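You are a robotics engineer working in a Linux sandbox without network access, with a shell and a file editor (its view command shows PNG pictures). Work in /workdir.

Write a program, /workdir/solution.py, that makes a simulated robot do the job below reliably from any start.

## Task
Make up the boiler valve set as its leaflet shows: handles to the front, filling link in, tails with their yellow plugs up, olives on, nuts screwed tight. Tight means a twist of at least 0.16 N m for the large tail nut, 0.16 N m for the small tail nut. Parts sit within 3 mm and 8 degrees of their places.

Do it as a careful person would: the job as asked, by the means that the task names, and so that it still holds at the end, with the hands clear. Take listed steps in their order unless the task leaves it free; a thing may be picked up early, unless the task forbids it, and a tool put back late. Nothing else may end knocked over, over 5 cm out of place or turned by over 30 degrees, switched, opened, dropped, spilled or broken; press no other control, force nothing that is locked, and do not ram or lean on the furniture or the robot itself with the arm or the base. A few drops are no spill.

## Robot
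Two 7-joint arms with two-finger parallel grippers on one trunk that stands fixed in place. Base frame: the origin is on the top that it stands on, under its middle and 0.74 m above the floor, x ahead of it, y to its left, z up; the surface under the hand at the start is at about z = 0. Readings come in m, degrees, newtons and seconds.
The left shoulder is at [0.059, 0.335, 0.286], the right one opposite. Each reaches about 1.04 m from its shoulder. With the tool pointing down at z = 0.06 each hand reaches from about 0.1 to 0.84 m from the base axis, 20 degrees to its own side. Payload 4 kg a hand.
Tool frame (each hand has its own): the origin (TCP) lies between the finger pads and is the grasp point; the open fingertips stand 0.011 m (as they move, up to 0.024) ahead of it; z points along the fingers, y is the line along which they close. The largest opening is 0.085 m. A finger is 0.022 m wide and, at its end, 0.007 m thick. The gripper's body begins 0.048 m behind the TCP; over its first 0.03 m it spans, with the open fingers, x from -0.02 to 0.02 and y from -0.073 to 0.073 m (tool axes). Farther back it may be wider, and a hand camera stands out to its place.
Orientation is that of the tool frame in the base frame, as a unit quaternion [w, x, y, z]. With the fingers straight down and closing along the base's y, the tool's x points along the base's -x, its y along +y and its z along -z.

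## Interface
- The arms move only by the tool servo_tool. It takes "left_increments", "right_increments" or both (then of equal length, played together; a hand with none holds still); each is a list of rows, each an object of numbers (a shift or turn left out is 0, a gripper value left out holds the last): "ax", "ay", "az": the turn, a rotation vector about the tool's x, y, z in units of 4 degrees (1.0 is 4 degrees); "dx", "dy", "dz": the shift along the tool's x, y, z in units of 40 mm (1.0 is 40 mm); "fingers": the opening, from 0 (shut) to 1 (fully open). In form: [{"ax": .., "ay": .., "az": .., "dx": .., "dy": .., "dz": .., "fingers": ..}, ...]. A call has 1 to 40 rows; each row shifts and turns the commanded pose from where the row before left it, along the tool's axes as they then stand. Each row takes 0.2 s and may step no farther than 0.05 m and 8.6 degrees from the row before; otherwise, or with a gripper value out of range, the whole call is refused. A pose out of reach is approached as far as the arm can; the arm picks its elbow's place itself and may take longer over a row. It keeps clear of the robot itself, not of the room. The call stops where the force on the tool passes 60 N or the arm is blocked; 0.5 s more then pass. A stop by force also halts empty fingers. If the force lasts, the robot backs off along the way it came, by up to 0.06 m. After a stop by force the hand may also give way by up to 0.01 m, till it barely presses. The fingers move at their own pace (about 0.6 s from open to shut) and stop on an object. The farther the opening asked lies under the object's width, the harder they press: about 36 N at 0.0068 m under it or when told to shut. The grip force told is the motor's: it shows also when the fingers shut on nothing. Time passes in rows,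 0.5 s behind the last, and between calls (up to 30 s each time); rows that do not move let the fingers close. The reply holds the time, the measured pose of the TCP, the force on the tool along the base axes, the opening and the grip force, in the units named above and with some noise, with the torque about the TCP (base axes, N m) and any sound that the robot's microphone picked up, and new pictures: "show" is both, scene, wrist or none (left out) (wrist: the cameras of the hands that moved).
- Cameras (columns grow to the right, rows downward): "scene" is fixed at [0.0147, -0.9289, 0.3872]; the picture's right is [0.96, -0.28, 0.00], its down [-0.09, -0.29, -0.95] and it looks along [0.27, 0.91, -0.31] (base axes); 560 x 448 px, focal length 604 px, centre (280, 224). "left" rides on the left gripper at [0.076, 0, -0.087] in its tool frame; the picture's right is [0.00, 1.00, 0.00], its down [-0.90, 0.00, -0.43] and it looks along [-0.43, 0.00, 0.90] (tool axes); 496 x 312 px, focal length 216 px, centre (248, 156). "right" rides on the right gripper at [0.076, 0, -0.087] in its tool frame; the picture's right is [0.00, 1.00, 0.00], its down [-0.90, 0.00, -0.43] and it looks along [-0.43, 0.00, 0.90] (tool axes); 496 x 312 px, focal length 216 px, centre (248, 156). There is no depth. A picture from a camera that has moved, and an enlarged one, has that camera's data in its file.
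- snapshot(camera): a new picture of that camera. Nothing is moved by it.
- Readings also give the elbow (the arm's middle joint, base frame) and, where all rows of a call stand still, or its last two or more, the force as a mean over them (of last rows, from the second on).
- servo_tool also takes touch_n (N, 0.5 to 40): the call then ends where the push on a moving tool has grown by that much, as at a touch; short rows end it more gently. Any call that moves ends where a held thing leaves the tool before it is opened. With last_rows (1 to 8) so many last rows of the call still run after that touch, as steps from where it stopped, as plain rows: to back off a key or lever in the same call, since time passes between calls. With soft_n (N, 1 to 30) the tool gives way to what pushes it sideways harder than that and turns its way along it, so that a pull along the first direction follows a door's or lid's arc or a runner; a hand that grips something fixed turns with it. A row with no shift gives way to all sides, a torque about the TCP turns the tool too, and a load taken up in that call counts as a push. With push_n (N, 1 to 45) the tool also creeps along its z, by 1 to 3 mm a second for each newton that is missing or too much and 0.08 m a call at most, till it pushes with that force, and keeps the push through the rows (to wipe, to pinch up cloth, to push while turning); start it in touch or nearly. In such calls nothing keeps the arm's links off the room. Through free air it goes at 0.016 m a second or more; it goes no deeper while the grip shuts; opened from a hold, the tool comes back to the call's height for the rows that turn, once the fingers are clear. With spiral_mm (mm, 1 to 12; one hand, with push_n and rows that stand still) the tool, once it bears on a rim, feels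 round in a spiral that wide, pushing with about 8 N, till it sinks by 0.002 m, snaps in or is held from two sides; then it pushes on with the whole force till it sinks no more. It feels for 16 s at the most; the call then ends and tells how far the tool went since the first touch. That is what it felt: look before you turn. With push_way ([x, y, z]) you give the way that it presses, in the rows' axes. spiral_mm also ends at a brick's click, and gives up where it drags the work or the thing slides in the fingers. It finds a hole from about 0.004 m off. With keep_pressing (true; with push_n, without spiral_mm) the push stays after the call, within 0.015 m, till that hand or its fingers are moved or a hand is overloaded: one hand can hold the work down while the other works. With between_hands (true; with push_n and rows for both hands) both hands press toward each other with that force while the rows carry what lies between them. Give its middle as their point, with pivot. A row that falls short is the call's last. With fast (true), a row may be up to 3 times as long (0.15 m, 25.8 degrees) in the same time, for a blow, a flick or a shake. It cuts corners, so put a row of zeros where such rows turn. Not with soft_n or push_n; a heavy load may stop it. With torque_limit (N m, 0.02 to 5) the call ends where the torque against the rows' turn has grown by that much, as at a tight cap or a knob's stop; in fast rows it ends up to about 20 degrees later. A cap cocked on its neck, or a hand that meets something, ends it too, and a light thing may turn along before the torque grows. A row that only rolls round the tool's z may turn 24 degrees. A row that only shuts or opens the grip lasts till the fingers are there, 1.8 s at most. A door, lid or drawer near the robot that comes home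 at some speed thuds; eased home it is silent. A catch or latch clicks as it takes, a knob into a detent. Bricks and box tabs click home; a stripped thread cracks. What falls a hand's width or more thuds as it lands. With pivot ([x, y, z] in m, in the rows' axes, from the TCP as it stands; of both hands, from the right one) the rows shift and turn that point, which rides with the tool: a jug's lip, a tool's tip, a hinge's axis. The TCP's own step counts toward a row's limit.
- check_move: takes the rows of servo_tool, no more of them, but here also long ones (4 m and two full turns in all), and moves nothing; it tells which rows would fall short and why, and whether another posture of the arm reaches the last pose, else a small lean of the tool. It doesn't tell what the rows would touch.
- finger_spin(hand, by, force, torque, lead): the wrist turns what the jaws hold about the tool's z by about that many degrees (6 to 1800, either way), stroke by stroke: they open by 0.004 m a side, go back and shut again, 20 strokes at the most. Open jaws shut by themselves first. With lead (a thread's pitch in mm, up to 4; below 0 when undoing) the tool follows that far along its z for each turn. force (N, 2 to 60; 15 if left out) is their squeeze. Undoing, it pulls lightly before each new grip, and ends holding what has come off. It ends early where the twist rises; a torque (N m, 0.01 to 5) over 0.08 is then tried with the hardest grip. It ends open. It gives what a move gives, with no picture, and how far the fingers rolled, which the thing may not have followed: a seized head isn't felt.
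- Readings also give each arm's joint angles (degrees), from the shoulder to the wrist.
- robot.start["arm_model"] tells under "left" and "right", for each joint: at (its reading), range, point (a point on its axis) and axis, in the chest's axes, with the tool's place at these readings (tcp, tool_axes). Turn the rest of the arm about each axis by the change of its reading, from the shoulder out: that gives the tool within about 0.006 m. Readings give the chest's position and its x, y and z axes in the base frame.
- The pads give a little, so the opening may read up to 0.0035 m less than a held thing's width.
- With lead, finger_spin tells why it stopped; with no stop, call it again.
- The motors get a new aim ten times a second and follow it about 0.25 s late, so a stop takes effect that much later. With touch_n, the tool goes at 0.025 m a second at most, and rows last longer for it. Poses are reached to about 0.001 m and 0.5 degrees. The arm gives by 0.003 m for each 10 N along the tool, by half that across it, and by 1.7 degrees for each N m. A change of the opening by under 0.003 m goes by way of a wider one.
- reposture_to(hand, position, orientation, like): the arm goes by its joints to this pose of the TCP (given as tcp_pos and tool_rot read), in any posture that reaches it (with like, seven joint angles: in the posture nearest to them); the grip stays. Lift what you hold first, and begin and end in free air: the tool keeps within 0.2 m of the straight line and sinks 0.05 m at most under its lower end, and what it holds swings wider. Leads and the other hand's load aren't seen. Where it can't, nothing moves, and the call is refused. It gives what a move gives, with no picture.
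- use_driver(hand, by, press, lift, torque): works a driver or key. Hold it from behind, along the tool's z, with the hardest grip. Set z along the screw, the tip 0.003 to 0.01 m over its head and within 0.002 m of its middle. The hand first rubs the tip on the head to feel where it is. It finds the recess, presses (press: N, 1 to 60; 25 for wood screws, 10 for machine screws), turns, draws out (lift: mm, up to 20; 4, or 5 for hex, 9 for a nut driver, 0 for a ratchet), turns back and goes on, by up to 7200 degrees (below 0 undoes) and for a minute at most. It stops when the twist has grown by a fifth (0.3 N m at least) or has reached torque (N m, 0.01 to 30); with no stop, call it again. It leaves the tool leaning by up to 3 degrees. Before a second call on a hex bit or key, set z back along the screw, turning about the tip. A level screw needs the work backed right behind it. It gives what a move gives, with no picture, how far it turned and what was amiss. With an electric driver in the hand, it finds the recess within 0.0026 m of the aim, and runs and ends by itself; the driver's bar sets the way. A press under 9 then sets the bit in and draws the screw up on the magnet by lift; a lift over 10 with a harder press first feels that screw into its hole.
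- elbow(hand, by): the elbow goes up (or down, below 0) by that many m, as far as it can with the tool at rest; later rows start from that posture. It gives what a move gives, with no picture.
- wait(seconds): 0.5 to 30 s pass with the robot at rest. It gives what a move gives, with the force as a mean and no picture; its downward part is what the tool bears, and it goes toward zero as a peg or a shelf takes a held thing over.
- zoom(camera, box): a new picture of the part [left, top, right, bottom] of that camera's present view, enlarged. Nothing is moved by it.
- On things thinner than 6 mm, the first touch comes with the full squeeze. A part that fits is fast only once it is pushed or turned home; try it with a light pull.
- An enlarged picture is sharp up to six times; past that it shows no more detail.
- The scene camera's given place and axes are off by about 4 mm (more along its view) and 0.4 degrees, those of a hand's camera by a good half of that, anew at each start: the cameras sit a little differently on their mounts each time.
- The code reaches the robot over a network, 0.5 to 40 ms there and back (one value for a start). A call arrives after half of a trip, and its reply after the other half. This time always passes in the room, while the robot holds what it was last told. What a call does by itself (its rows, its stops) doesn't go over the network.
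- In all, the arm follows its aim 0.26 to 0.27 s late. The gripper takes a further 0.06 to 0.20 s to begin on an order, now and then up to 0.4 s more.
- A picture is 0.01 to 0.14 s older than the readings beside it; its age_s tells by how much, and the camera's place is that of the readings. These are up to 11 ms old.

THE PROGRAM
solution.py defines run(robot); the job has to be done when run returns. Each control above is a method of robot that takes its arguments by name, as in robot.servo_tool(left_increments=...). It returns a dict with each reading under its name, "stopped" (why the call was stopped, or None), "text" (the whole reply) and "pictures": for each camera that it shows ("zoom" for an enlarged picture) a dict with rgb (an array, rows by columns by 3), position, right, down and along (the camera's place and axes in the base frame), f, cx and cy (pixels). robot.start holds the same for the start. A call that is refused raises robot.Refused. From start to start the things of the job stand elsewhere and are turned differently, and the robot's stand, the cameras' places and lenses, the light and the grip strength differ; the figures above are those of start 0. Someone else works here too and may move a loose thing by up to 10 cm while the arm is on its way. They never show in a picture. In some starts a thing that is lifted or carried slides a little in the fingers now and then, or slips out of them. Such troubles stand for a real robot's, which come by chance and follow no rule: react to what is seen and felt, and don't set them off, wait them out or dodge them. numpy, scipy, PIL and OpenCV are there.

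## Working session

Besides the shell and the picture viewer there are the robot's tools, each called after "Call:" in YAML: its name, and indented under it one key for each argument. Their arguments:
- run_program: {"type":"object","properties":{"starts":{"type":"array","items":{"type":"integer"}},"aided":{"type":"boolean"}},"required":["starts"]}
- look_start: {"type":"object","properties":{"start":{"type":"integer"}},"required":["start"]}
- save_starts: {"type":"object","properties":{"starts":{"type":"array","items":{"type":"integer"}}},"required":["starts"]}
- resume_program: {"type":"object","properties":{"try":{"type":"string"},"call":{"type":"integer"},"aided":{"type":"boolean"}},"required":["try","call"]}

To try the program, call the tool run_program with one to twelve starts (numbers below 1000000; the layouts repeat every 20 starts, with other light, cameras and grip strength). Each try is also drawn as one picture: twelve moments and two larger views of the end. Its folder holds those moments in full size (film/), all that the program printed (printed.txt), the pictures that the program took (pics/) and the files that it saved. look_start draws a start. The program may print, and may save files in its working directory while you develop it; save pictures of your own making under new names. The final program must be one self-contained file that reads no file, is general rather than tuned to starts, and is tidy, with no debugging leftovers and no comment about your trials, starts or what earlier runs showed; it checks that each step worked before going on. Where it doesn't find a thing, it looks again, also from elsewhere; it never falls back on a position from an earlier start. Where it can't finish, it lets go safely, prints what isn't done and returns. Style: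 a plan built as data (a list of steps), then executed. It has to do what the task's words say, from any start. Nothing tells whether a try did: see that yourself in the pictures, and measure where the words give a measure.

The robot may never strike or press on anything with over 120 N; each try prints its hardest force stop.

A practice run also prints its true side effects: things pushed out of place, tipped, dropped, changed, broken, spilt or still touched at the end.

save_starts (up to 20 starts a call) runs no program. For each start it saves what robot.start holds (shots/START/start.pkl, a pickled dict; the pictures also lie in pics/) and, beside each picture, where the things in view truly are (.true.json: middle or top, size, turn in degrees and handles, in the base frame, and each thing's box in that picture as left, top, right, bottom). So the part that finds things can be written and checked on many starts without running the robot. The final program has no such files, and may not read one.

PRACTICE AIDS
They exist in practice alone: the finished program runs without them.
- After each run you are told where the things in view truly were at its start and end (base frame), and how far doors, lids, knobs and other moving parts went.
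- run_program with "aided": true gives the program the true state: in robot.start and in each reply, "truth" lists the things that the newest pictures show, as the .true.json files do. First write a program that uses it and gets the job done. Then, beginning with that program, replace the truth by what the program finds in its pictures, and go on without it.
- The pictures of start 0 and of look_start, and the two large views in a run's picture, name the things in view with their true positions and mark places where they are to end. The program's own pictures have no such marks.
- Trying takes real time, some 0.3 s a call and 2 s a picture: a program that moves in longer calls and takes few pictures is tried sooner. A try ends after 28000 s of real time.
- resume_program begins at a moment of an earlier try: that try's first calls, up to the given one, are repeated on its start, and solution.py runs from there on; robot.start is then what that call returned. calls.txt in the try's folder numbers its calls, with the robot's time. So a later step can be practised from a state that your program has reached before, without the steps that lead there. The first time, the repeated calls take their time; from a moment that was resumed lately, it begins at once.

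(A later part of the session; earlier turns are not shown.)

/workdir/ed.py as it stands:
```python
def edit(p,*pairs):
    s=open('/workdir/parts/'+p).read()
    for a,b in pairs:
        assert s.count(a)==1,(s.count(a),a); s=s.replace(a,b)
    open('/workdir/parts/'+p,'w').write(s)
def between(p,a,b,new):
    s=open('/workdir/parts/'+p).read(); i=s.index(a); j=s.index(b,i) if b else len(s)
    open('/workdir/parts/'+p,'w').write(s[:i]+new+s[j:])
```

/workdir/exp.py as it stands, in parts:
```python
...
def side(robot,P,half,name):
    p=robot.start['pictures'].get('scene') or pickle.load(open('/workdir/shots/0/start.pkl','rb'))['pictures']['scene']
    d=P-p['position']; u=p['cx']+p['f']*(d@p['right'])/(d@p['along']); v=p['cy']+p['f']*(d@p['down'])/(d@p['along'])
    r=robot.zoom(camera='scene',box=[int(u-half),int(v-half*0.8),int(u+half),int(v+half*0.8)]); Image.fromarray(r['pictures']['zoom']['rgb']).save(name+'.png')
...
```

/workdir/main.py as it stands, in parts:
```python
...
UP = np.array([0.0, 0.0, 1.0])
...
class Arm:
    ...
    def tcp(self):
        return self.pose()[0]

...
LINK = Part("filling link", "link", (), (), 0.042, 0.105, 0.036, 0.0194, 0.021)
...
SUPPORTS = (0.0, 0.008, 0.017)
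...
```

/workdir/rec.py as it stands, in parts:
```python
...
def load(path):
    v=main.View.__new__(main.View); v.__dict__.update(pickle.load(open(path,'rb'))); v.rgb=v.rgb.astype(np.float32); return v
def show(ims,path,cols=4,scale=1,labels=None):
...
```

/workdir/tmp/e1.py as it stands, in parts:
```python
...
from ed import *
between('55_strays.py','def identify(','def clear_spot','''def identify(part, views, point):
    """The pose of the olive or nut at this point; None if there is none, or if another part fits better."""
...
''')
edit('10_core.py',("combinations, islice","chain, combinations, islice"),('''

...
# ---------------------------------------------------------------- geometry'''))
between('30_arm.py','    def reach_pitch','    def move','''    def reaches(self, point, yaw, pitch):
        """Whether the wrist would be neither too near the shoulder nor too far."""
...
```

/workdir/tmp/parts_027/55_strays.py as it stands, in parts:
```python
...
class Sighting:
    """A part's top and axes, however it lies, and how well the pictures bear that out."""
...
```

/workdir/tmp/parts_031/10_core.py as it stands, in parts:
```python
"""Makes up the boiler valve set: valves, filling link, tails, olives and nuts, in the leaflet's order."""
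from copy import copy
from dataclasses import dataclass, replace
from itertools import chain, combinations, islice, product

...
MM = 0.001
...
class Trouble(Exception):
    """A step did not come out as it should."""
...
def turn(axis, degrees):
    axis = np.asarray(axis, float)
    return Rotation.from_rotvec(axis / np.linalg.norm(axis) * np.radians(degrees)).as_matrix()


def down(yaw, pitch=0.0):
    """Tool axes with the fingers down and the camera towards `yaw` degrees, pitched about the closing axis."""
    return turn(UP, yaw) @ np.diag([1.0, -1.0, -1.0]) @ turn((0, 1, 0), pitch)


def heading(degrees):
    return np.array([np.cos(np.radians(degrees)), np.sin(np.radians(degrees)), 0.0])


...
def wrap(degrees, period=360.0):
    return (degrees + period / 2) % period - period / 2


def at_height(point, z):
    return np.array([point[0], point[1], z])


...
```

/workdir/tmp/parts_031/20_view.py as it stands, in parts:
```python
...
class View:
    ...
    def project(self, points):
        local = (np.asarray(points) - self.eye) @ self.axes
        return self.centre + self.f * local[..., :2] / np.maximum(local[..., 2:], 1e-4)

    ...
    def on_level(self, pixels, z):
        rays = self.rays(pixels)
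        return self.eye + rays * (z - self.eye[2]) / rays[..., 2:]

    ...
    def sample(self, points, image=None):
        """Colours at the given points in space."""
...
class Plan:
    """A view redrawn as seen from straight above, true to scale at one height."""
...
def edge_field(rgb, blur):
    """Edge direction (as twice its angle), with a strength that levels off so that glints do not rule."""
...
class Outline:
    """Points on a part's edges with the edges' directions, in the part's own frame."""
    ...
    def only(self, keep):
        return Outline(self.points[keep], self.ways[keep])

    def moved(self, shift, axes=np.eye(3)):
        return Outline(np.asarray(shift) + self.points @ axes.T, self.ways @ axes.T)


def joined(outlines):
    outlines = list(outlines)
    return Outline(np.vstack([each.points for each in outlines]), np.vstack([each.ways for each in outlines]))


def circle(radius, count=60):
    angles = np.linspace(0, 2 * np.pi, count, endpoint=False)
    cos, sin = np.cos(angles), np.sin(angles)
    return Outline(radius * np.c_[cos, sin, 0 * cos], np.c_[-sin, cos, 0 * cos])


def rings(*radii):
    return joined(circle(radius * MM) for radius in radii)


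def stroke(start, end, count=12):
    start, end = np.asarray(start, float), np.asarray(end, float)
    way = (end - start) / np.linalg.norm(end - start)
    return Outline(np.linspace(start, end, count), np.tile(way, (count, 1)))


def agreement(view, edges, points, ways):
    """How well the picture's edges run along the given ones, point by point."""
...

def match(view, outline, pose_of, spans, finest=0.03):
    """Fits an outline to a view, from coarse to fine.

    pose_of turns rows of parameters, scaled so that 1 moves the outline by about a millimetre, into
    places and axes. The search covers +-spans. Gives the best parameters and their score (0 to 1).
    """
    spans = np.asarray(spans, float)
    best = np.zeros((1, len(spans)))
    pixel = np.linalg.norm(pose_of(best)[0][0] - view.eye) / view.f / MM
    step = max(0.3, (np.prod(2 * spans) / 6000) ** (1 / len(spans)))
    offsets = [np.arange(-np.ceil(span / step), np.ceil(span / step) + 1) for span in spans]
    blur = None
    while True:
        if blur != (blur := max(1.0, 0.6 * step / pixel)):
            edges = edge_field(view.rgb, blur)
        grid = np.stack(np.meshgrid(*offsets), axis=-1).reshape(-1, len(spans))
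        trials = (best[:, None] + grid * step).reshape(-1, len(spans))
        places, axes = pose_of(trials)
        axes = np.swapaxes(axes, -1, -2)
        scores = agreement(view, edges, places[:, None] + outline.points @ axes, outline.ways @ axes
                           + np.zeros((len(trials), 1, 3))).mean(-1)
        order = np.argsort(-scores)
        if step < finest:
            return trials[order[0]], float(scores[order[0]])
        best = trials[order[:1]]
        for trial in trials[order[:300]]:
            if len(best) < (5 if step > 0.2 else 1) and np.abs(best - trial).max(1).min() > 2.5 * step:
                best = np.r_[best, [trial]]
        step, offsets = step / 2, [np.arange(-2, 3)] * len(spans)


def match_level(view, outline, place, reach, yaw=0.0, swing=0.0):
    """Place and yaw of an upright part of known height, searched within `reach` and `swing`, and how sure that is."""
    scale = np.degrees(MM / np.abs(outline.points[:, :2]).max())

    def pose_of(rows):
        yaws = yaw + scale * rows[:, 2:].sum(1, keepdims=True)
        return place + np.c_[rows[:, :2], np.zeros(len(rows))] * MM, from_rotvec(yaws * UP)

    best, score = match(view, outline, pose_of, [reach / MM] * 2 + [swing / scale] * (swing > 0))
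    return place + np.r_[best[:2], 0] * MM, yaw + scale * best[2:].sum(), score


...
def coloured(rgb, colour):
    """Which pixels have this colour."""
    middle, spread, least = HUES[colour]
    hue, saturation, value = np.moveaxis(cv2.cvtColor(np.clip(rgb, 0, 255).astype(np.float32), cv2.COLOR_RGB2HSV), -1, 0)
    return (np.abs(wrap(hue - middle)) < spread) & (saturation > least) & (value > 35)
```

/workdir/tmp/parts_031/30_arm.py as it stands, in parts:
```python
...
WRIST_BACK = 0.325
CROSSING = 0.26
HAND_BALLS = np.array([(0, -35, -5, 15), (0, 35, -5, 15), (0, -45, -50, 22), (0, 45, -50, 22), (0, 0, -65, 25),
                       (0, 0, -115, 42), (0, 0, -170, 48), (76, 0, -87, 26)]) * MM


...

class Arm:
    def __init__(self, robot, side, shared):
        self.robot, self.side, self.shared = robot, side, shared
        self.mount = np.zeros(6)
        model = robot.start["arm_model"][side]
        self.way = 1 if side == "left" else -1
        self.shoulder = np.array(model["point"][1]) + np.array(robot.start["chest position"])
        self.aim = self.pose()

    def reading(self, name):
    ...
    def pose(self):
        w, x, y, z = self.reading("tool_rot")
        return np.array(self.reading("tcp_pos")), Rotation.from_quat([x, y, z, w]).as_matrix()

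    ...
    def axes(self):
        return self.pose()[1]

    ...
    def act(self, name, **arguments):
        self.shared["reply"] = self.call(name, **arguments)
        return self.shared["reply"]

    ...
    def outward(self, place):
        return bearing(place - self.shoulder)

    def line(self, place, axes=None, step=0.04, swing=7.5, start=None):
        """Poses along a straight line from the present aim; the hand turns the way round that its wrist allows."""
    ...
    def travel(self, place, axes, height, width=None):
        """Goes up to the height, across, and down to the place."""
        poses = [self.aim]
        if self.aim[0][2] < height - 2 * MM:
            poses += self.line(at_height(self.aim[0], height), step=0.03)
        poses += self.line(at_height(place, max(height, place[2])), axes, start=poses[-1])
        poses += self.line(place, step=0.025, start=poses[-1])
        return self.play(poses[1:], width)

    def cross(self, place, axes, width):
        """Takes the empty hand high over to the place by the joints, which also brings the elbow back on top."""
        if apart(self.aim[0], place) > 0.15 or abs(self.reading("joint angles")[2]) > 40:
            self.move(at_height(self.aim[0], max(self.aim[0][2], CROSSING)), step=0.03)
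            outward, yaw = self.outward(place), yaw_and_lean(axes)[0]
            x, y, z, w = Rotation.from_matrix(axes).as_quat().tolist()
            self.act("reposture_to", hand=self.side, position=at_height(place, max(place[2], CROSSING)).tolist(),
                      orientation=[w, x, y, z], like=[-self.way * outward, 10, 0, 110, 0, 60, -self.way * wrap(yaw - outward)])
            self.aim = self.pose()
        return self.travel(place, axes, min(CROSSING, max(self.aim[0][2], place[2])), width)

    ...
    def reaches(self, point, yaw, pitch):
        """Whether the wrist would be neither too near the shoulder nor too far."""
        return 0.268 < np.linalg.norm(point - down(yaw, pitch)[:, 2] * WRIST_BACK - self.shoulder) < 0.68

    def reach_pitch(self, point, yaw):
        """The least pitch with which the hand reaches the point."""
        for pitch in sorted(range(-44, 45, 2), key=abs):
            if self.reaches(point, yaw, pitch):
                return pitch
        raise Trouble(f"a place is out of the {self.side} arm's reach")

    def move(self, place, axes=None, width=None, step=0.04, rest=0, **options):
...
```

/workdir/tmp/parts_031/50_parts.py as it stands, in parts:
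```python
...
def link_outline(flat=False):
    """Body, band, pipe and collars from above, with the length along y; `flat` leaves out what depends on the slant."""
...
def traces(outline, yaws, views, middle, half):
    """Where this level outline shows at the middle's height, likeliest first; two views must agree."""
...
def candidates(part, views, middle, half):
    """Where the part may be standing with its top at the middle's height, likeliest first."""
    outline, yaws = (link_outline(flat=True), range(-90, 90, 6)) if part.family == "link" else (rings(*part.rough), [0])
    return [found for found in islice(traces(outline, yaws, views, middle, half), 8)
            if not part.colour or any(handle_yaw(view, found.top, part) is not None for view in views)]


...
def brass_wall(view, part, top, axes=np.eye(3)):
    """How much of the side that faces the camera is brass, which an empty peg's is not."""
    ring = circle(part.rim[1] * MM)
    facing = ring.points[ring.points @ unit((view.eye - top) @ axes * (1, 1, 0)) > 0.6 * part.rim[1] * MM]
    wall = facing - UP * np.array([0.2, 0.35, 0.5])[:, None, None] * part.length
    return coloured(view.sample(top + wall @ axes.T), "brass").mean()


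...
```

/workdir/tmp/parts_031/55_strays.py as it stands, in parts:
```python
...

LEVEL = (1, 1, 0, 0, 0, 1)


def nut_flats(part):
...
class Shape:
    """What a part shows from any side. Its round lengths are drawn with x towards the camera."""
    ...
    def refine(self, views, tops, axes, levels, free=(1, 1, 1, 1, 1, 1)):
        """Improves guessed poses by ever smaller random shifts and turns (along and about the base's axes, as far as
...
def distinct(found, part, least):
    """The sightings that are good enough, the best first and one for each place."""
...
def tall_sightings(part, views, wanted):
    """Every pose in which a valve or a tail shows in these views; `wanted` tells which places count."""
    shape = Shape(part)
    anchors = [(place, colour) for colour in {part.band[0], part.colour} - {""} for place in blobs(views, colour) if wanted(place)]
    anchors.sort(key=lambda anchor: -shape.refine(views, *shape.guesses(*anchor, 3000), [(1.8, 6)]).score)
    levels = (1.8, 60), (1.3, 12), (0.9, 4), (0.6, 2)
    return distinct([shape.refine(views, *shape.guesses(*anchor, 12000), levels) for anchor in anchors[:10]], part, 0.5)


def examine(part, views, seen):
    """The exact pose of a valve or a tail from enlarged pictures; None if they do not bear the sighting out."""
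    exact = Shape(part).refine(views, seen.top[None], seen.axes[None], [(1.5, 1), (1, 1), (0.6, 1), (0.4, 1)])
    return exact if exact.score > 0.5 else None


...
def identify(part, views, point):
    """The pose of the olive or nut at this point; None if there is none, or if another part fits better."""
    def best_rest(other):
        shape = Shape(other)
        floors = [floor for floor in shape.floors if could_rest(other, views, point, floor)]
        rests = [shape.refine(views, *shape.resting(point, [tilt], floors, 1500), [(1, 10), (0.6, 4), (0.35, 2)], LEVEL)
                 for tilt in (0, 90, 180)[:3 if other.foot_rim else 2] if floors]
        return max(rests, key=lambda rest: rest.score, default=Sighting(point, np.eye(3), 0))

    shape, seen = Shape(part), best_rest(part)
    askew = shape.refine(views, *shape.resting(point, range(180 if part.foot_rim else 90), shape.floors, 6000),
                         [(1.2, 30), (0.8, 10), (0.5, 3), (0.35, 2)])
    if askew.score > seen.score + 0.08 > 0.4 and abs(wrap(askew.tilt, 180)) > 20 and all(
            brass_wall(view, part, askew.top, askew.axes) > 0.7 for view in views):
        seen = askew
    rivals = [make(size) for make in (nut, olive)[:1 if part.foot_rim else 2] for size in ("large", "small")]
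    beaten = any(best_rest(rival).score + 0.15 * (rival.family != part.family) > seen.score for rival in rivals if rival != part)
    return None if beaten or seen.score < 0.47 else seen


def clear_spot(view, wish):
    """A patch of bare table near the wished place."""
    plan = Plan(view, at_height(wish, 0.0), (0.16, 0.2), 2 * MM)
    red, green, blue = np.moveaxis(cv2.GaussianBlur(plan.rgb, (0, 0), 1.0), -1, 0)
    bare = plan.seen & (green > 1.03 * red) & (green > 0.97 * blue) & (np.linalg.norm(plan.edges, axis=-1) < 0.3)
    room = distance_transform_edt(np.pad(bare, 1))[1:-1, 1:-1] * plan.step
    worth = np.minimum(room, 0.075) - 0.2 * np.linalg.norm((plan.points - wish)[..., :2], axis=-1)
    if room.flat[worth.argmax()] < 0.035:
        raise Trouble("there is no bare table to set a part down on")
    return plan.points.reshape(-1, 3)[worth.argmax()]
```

View /workdir/tmp/a.png

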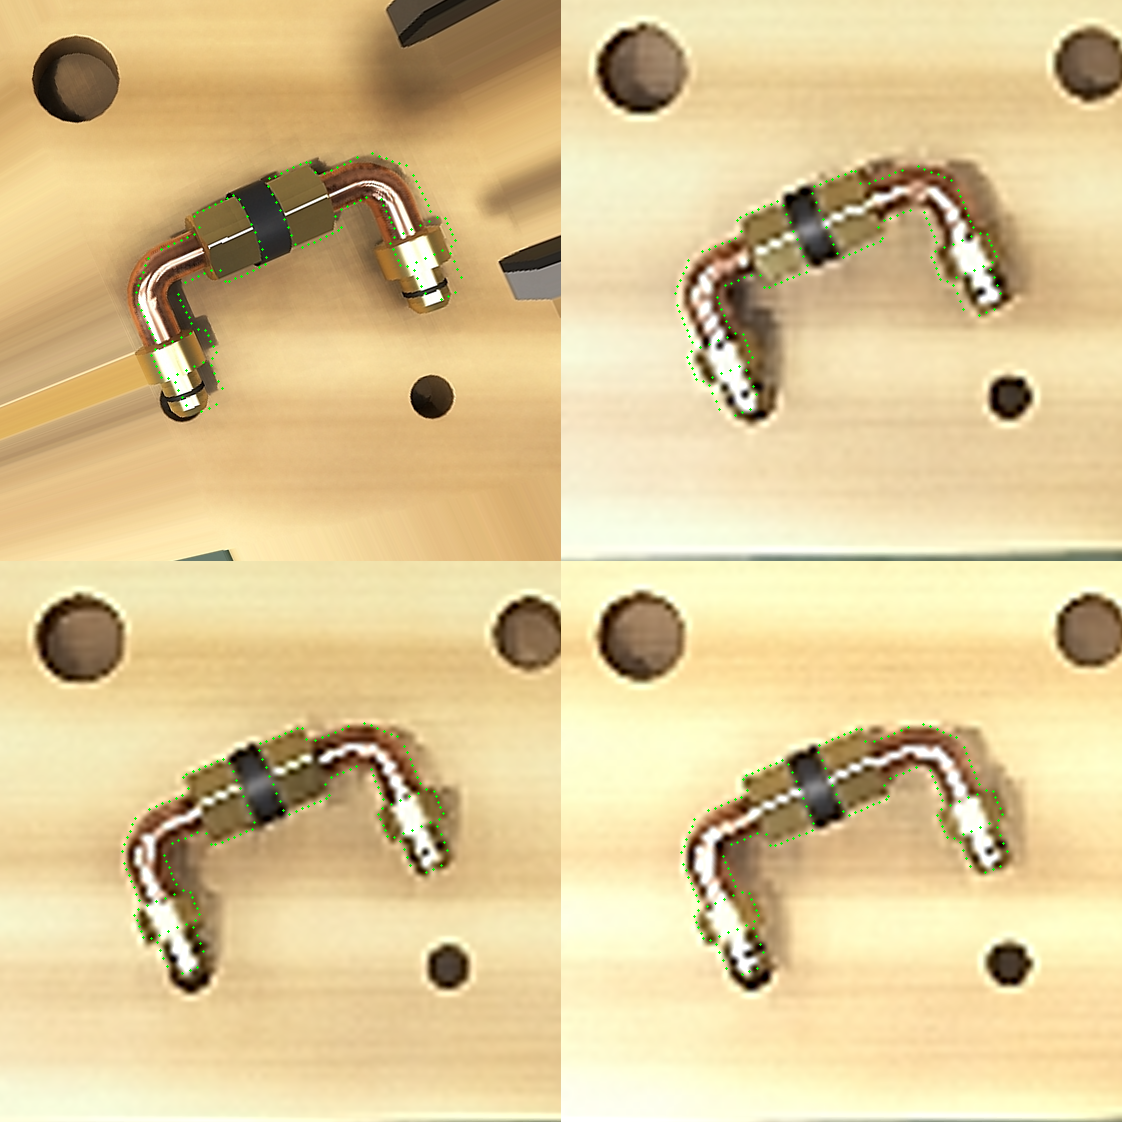

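```bash
cd /workdir
python3 - <<'E'
from ed import *
edit('10_core.py',("from itertools import chain, combinations, islice, product","from itertools import chain, combinations, groupby, islice, product"),
 ("from dataclasses import dataclass, replace","from dataclasses import dataclass"))
edit('30_arm.py',
("""HAND_BALLS = np.array([(0, -35, -5, 15), (0, 35, -5, 15), (0, -45, -50, 22), (0, 45, -50, 22), (0, 0, -65, 25),
                       (0, 0, -115, 42), (0, 0, -170, 48), (76, 0, -87, 26)]) * MM
""","""FINGER_BALLS = np.array([(0, 5, 13, 9), (0, 10, -8, 12), (0, 18, -29, 16)]) * MM
BODY_BALLS = np.array([(0, 42, -50, 20), (0, 50, -77, 23), (0, 0, -65, 22), (76, 0, -87, 26), (0, 0, -115, 42),
                       (0, 0, -170, 48), (0, 0, -240, 50), (0, 0, -325, 62), (0, 0, -400, 62)]) * MM
"""),
("""class Arm:
    def __init__""","""def hand_balls(width):
    \"\"\"Balls (middle and radius, in the tool's frame) that fill the hand and the wrist at this opening.\"\"\"
    half = np.vstack([FINGER_BALLS + (0, width / 2, 0, 0), BODY_BALLS])
    return np.vstack([half, half * (1, -1, 1, 1)])


class Arm:
    def __init__"""),
("""            poses += self.line(at_height(self.aim[0], height), step=0.03)
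        poses += self.line(at_height(place, max""","""            poses += self.line(at_height(self.aim[0], height), step=0.02)
        poses += self.line(at_height(place, max"""),
("""            self.act("reposture_to", hand=self.side, position=at_height(place, max(place[2], CROSSING)).tolist(),
                      orientation=[w, x, y, z], like=[-self.way * outward, 10, 0, 110, 0, 60, -self.way * wrap(yaw - outward)])
            self.aim = self.pose()
""","""            with suppress(Trouble):
                self.act("reposture_to", hand=self.side, position=at_height(place, max(place[2], CROSSING)).tolist(),
                         orientation=[w, x, y, z],
                         like=[-self.way * outward, 10, 0, 110, 0, 60, -self.way * wrap(yaw - outward)])
                self.aim = self.pose()
"""),
("""        return 0.268 < np.linalg.norm(point - down(yaw, pitch)[:, 2] * WRIST_BACK - self.shoulder) < 0.68

    def reach_pitch(self, point, yaw):
        \"\"\"The least pitch with which the hand reaches the point.\"\"\"
        for pitch in sorted(range(-44, 45, 2), key=abs):
            if self.reaches(point, yaw, pitch):
                return pitch
        raise Trouble(f"a place is out of the {self.side} arm's reach")
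""","""        wrist = point - down(yaw, pitch)[:, 2] * WRIST_BACK
        return 0.268 < np.linalg.norm(wrist - self.shoulder) < 0.68 and abs(wrap(yaw - self.outward(point))) < 166

    def nearest_upright(self, point, yaw):
        \"\"\"The tool's axes with the least pitch that lets the hand reach the point, or None.\"\"\"
        pitches = sorted(range(-34, 35, 2), key=abs)
        return next((down(yaw, pitch) for pitch in pitches if self.reaches(point, yaw, pitch)), None)
"""),
("""        \"\"\"Whether the wrist would be neither too near the shoulder nor too far.\"\"\"""","""        \"\"\"Whether the wrist would be neither too near the shoulder nor too far, nor turned too far round.\"\"\""""),
)
edit('10_core.py',("from copy import copy\n","from contextlib import suppress\nfrom copy import copy\n"))
E
cat > t16.py <<'E'
from exp import *
import glob,re
# pitches and gripper positions met in nominal picks
import collections
d=collections.defaultdict(list)
for f in glob.glob('runs/026_start*/log.txt')+glob.glob('runs/031_start4[0-2]/log.txt'):
    prev=None
    for l in open(f):
        m=re.search(r'p\[([^]]*)\] q\[([^]]*)\].* w([0-9.]+) g([-0-9.]+)',l)
        if not m: continue
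        p=np.array(eval(m.group(1))); q=eval(m.group(2)); w=float(m.group(3)); g=float(m.group(4))
        if g>10 and (prev is None or prev<3) and p[2]<100:
            R=Rotation.from_quat([*q[1:],q[0]]).as_matrix()
            d[round(w/2)*2].append(round(np.degrees(np.arcsin(R[2,0]))))
        prev=g
for k in sorted(d): print(k,len(d[k]),min(d[k]),max(d[k]))
E
python3 t16.py
```

```text
0 1 -2 -2
14 23 0 0
16 6 0 0
18 30 -28 0
20 13 0 10
22 57 0 0
24 54 -26 0
26 39 -26 0
32 29 -12 0
```

```bash
cd /workdir && python3 - <<'E'
from ed import *
edit('55_strays.py',
("""    exact = Shape(part).refine(views, seen.top[None], seen.axes[None], [(1.5, 1), (1, 1), (0.6, 1), (0.4, 1)])
    return exact if exact.score > 0.5 else None
""","""    shape = Shape(part)
    exact = shape.refine(views, seen.top[None], seen.axes[None], [(1.5, 1), (1, 1), (0.6, 1), (0.4, 1)])
    colour, marks = shape.handle or (shape.band[0], rings(2, part.rim[1]).points)
    shown = max(coloured(view.sample(exact.top + marks[None] @ exact.axes.T), colour).mean() for view in views)
    return exact if exact.score > 0.5 and shown > 0.2 else None
"""),
("""    rivals = [make(size)""","""    if part.family == "olive" and np.mean([brass_wall(view, part, seen.top, seen.axes) for view in views]) < 0.5:
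        return None
    rivals = [make(size)"""),
("""def clear_spot(view, wish):""","""def link_side():
    \"\"\"The link's U as it shows from the side.\"\"\"
    lines = [(5, -8.4, 15, -8.4), (5, 8.4, 15, 8.4), (4, -8, 4, 8), (16, -8, 16, -5.5), (16, 5.5, 16, 8),
             (17.5, 5, 24, 5), (17.5, -5, 23, -5), (26, 4.8, 31, 3.1), (32, 2.5, 35.5, -1), (36.1, -2, 37.8, -7),
             (28, -10, 28, -15), (38, -9, 38, -15), (25.5, -17.5, 25.5, -24.5), (40.5, -17.5, 40.5, -24.5),
             (27, -16.5, 39, -16.5), (27, -25.5, 39, -25.5), (28, -27, 28, -32), (38, -27, 38, -32)]
    return joined(stroke((0, way * y, z), (0, way * end_y, end_z), 2 + int(np.hypot(end_y - y, end_z - z) / 0.002))
                  for y, z, end_y, end_z in np.array(lines) * MM for way in (-1, 1))


def link_sightings(views, middle):
    \"\"\"Every pose in which the link seems to stand or lie near the middle.\"\"\"
    found = [seen for z in (LINK.waiting, *(floor + LINK.length for floor in SUPPORTS))
             for seen in candidates(LINK, views, at_height(middle, z), 0.15)]
    for floor in SUPPORTS:
        flat = traces(link_side().moved(0, LINK_LYING), range(-180, 180, 5), views, at_height(middle, floor + 0.0095), 0.15)
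        found += [Sighting(seen.top, seen.axes @ LINK_LYING, seen.score) for seen in islice(flat, 3)]
    return distinct(found, LINK, 0.22)[:4]


def examine_link(views, seen):
    \"\"\"The link's exact pose from enlarged pictures; None if they do not agree on it.\"\"\"
    attitude, outline = (LINK_LYING, link_side()) if seen.tilt > 45 else (np.eye(3), link_outline())
    fits = [match_level(view, outline.moved(0, attitude), seen.top, 0.004, seen.yaw, 6) for view in views]
    places, yaws, scores = map(np.array, zip(*fits))
    agreed = scores.mean() > 0.3 and np.ptp(places, axis=0).max() < 0.004
    return Sighting(places.mean(0), turn(UP, yaws.mean()) @ attitude, scores.mean()) if agreed else None


def clear_spot(view, wish):"""),
("LEVEL = (1, 1, 0, 0, 0, 1)\n","LEVEL = (1, 1, 0, 0, 0, 1)\nLINK_LYING = turn((0, 1, 0), 85)\n"),
)
E
python3 build.py; cat > t16.py <<'E'
from exp import *
import glob,time
for run,lo,hi,c in(('031_start46',246,345,(0.33,0.232,0)),('031_start47',1076,1300,(0.25,0.343,0))):
    fs=[f for f in sorted(glob.glob(f'runs/{run}/v/*.pkl')) if lo<int(f[-9:-5])<hi]
    vs=[load(f) for f in fs]
    zs=[(f,v) for f,v in zip(fs,vs) if 250<v.f<500 and v.tcp[2]>0.25]
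    for k in range(0,min(len(zs)-2,15),3):
        views=[v for f,v in zs[k:k+3]]
        mid=np.mean([v.on_level(np.array([248.,156]),0.03) for v in views],0)
        t=time.time(); S=link_sightings(views,mid)
        print(run,zs[k][0][-9:-4],mid*1000,[(np.round(s.top*1000).tolist(),round(s.tilt),round(s.yaw),round(s.score,2)) for s in S],round(time.time()-t))
        for s in S:
            e=examine_link(views,s); print('     ',e and (e.top*1000,round(e.yaw,1),round(e.score,2)))
E
OMP_NUM_THREADS=1 python3 t16.py
```

```text
031_start46 0248r [296.96 180.08  30.  ] [([344.0, 238.0, 27.0], 85, 25, 0.27)] 18
      None
031_start46 0259r [453.94 180.68  30.  ] [([345.0, 238.0, 36.0], 0, 24, 0.24)] 17
      None
031_start46 0272r [141.37 180.43  30.  ] [] 17
031_start46 0281r [297.17 -39.63  30.  ] [] 17
031_start46 0296r [468.59 -39.71  30.  ] [] 18
031_start47 1080r [259.56 332.44  30.  ] [([241.0, 351.0, 36.0], 0, -48, 0.26)] 17
      None
031_start47 1091r [259.74 332.41  30.  ] [([241.0, 351.0, 36.0], 0, -48, 0.24)] 18
      None
031_start47 1112r [289.42 331.84  30.  ] [([241.0, 351.0, 36.0], 0, -48, 0.27)] 17
      None
031_start47 1125r [261.85 332.1   30.  ] [([241.0, 352.0, 36.0], 0, -48, 0.26)] 17
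      None
031_start47 1136r [260.5  331.98  30.  ] [([241.0, 351.0, 36.0], 0, -48, 0.24)] 17
      None
```

```bash
cd /workdir && cat > t15.py <<'E'
from exp import *
import glob
o=link_side().moved(0,LINK_LYING); ims=[]
for run,ns,c,y in(('031_start46',(228,248,251,256),(0.344,0.238,0.0265),24),('031_start47',(1080,1083,1086,1091),(0.241,0.351,0.0265),132)):
    for n in ns:
        f=glob.glob(f'runs/{run}/v/{n:04d}?.pkl')
        if not f: continue
        v=load(f[0]); c=np.array(c)
        best=match_level(v,o,c,0.006,y,10)
        print(n,v.f,best[0]*1000,round(best[1],1),round(best[2],2))
        pl=Plan(v,c-heading(y)*0.012,0.05,0.00025)
        im=np.ascontiguousarray(pl.rgb[::-1,::-1].astype(np.uint8))
        P=best[0]+o.points@turn(UP,best[1]).T; W=o.ways@turn(UP,best[1]).T
        a=agreement(v,edge_field(v.rgb,1.0),P,W)
        for p,s in zip((v.on_level(v.project(P),c[2])-c+heading(y)*0.012)/0.00025,a): cv2.circle(im,(int(200-p[1]),int(200-p[0])),2,(0,255,0) if s>0.25 else (255,0,255),-1)
        ims.append(im)
show(ims,'tmp/a.png',4,0.85)
E
OMP_NUM_THREADS=1 python3 t15.py; ls runs/031_start47/v | grep pkl | sed -n '/1075/,+8p' | tr '\n' ' '
```

```text
228 527.1 [344.52 235.6   26.5 ] 26.0 0.26
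248 426.3 [343.52 237.93  26.5 ] 23.6 0.33
251 370.2 [345.07 237.93  26.5 ] 23.3 0.4
256 418.0 [346.18 233.47  26.5 ] 23.5 0.28
1080 400.6 [239.98 354.05  26.5 ] 133.0 0.26
1083 380.3 [241.92 354.16  26.5 ] 134.1 0.26
1086 412.9 [239.87 354.53  26.5 ] 133.4 0.32
1091 400.6 [239.98 354.4   26.5 ] 133.0 0.26
1075r.pkl 1080r.pkl 1083r.pkl 1086r.pkl 1091r.pkl 1094r.pkl 1097r.pkl 1099r.pkl 1101r.pkl 
```

View /workdir/tmp/a.png

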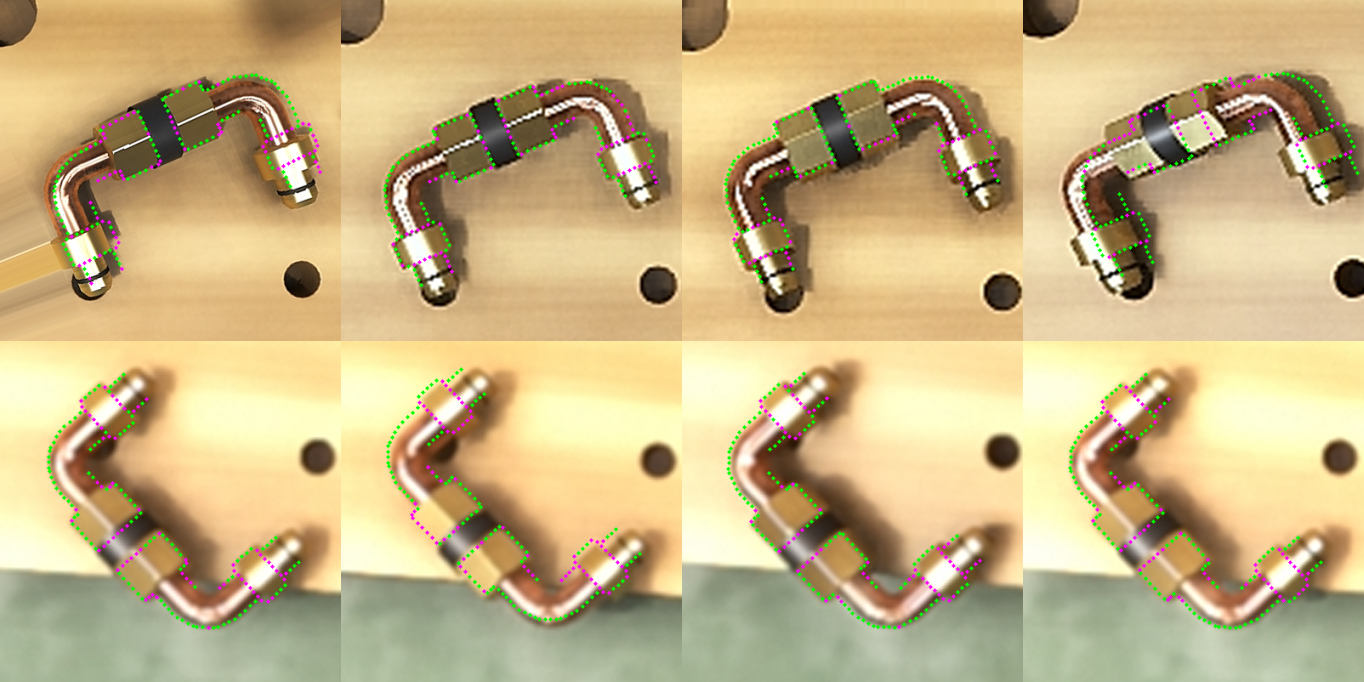

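```bash
cd /workdir && python3 - <<'E'
from ed import *
import re
edit('20_view.py',
('''def match(view, outline, pose_of, spans, finest=0.03):
    """Fits an outline to a view, from coarse to fine.''','''def match(views, outline, pose_of, spans, finest=0.03):
    """Fits an outline to the views, from coarse to fine.'''),
("pose_of(best)[0][0] - view.eye) / view.f / MM","pose_of(best)[0][0] - views[0].eye) / views[0].f / MM"),
("            edges = edge_field(view.rgb, blur)\n","            fields = [edge_field(view.rgb, blur) for view in views]\n"),
("""        scores = agreement(view, edges, places[:, None] + outline.points @ axes, outline.ways @ axes
                           + np.zeros((len(trials), 1, 3))).mean(-1)
""","""        points, ways = np.broadcast_arrays(places[:, None] + outline.points @ axes, outline.ways @ axes)
        scores = np.mean([agreement(view, edges, points, ways).mean(-1) for view, edges in zip(views, fields)], axis=0)
"""),
("def match_level(view, outline","def match_level(views, outline"),
("best, score = match(view, outline","best, score = match(views, outline"))
s=open('parts/50_parts.py').read(); s=s.replace('match_level(view,','match_level([view],'); open('parts/50_parts.py','w').write(s)
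between('55_strays.py','def link_side():','def link_sightings','''def link_side():
    """The link as it shows when it lies on its side, with its x down."""
    lines = [(-4.8, 5, -8.4, 15, -8.4), (-4.8, 5, 8.4, 15, 8.4), (-9.7, 5, 0, 15, 0), (0, 17.5, 5, 24, 5), (0, 17.5, -5, 23, -5),
             (0, 26, 4.8, 31, 3.1), (0, 32, 2.5, 35.5, -1), (0, 36.1, -2, 37.8, -7), (0, 28, -10, 28, -15), (0, 38, -9, 38, -15),
             (0, 25.5, -17.5, 25.5, -24.5), (0, 40.5, -17.5, 40.5, -24.5), (0, 28, -27, 28, -32), (0, 38, -27, 38, -32)]
    arc = circle(1.0, 40)
    arc = arc.only(arc.points[:, 0] < -0.4)
    pieces = []
    for way in (-1, 1):
        pieces += [stroke((x, way * y, z), (x, way * end_y, end_z), 2 + int(np.hypot(end_y - y, end_z - z) / 0.002))
                   for x, y, z, end_y, end_z in np.array(lines) * MM]
        pieces += [stroke(np.array([-9.7, 16 * way, 0]) * MM, np.array([-4.8, 16 * way, z]) * MM, 5) for z in (-8.4, 8.4)]
        pieces.append(Outline(arc.points * 9.8 * MM, arc.ways).moved((0, 4 * MM * way, 0), turn((1, 0, 0), 90)))
        pieces.append(Outline(arc.points[::2] * 7.5 * MM, arc.ways[::2]).moved(np.array([0, 33 * way, -16.5]) * MM))
    return joined(pieces)


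''')
between('55_strays.py','def examine_link','def clear_spot','''def examine_link(views, seen):
    """The link's exact pose from enlarged pictures; None if they do not bear the sighting out."""
    attitude, outline = (LINK_LYING, link_side()) if seen.tilt > 45 else (np.eye(3), link_outline())
    place, yaw, score = match_level(views, outline.moved(0, attitude), seen.top, 0.004, seen.yaw, 6)
    return Sighting(place, turn(UP, yaw) @ attitude, score) if score > 0.28 else None


''')
E
python3 build.py; cat > t15.py <<'E'
from exp import *
import glob
o=link_side().moved(0,LINK_LYING); ims=[]
for run,ns,c,y in(('031_start46',(248,251,256),(0.344,0.238,0.0265),24),('031_start47',(1080,1083,1086),(0.241,0.351,0.0265),132)):
    vs=[load(glob.glob(f'runs/{run}/v/{n:04d}?.pkl')[0]) for n in ns]; c=np.array(c)
    for z in (0.022,0.024,0.0265,0.029):
        best=match_level(vs,o,at_height(c,z),0.006,y,10); print(z,best[0]*1000,round(best[1],1),round(best[2],2))
    print('upright',[round(match_level(vs,link_outline(),at_height(c,z),0.006,y,10)[2],2) for z in (0.036,0.042)])
    best=match_level(vs,o,c,0.006,y,10)
    for v in vs:
        b=match_level([v],o,c,0.006,y,10); print('  ',b[0]*1000,round(b[1],1),round(b[2],2))
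        pl=Plan(v,c-heading(y)*0.012,0.05,0.00025)
        im=np.ascontiguousarray(pl.rgb[::-1,::-1].astype(np.uint8))
        P=best[0]+o.points@turn(UP,best[1]).T; W=o.ways@turn(UP,best[1]).T
        a=agreement(v,edge_field(v.rgb,1.0),P,W)
        for p,s in zip((v.on_level(v.project(P),c[2])-c+heading(y)*0.012)/0.00025,a): cv2.circle(im,(int(200-p[1]),int(200-p[0])),2,(0,255,0) if s>0.25 else (255,0,255),-1)
        ims.append(im)
show(ims,'tmp/a.png',3,0.85)
E
OMP_NUM_THREADS=1 python3 t15.py
```

```text
0.022 [344.87 238.65  22.  ] 23.4 0.29
0.024 [344.48 238.28  24.  ] 23.4 0.34
0.0265 [343.96 237.61  26.5 ] 23.4 0.37
0.029 [343.22 237.24  29.  ] 23.0 0.35
upright [0.17, 0.14]
   [343.19 237.59  26.5 ] 23.2 0.38
   [343.96 237.56  26.5 ] 23.2 0.41
   [344.98 238.48  26.5 ] 21.6 0.39
0.022 [240.63 354.18  22.  ] 134.3 0.34
0.024 [240.63 353.38  24.  ] 134.1 0.35
0.0265 [240.56 352.46  26.5 ] 133.9 0.36
0.029 [240.5  351.52  29.  ] 134.1 0.35
upright [0.19, 0.16]
   [240.48 352.5   26.5 ] 133.9 0.37
   [240.28 352.66  26.5 ] 134.1 0.34
   [240.69 352.35  26.5 ] 134.2 0.37
```

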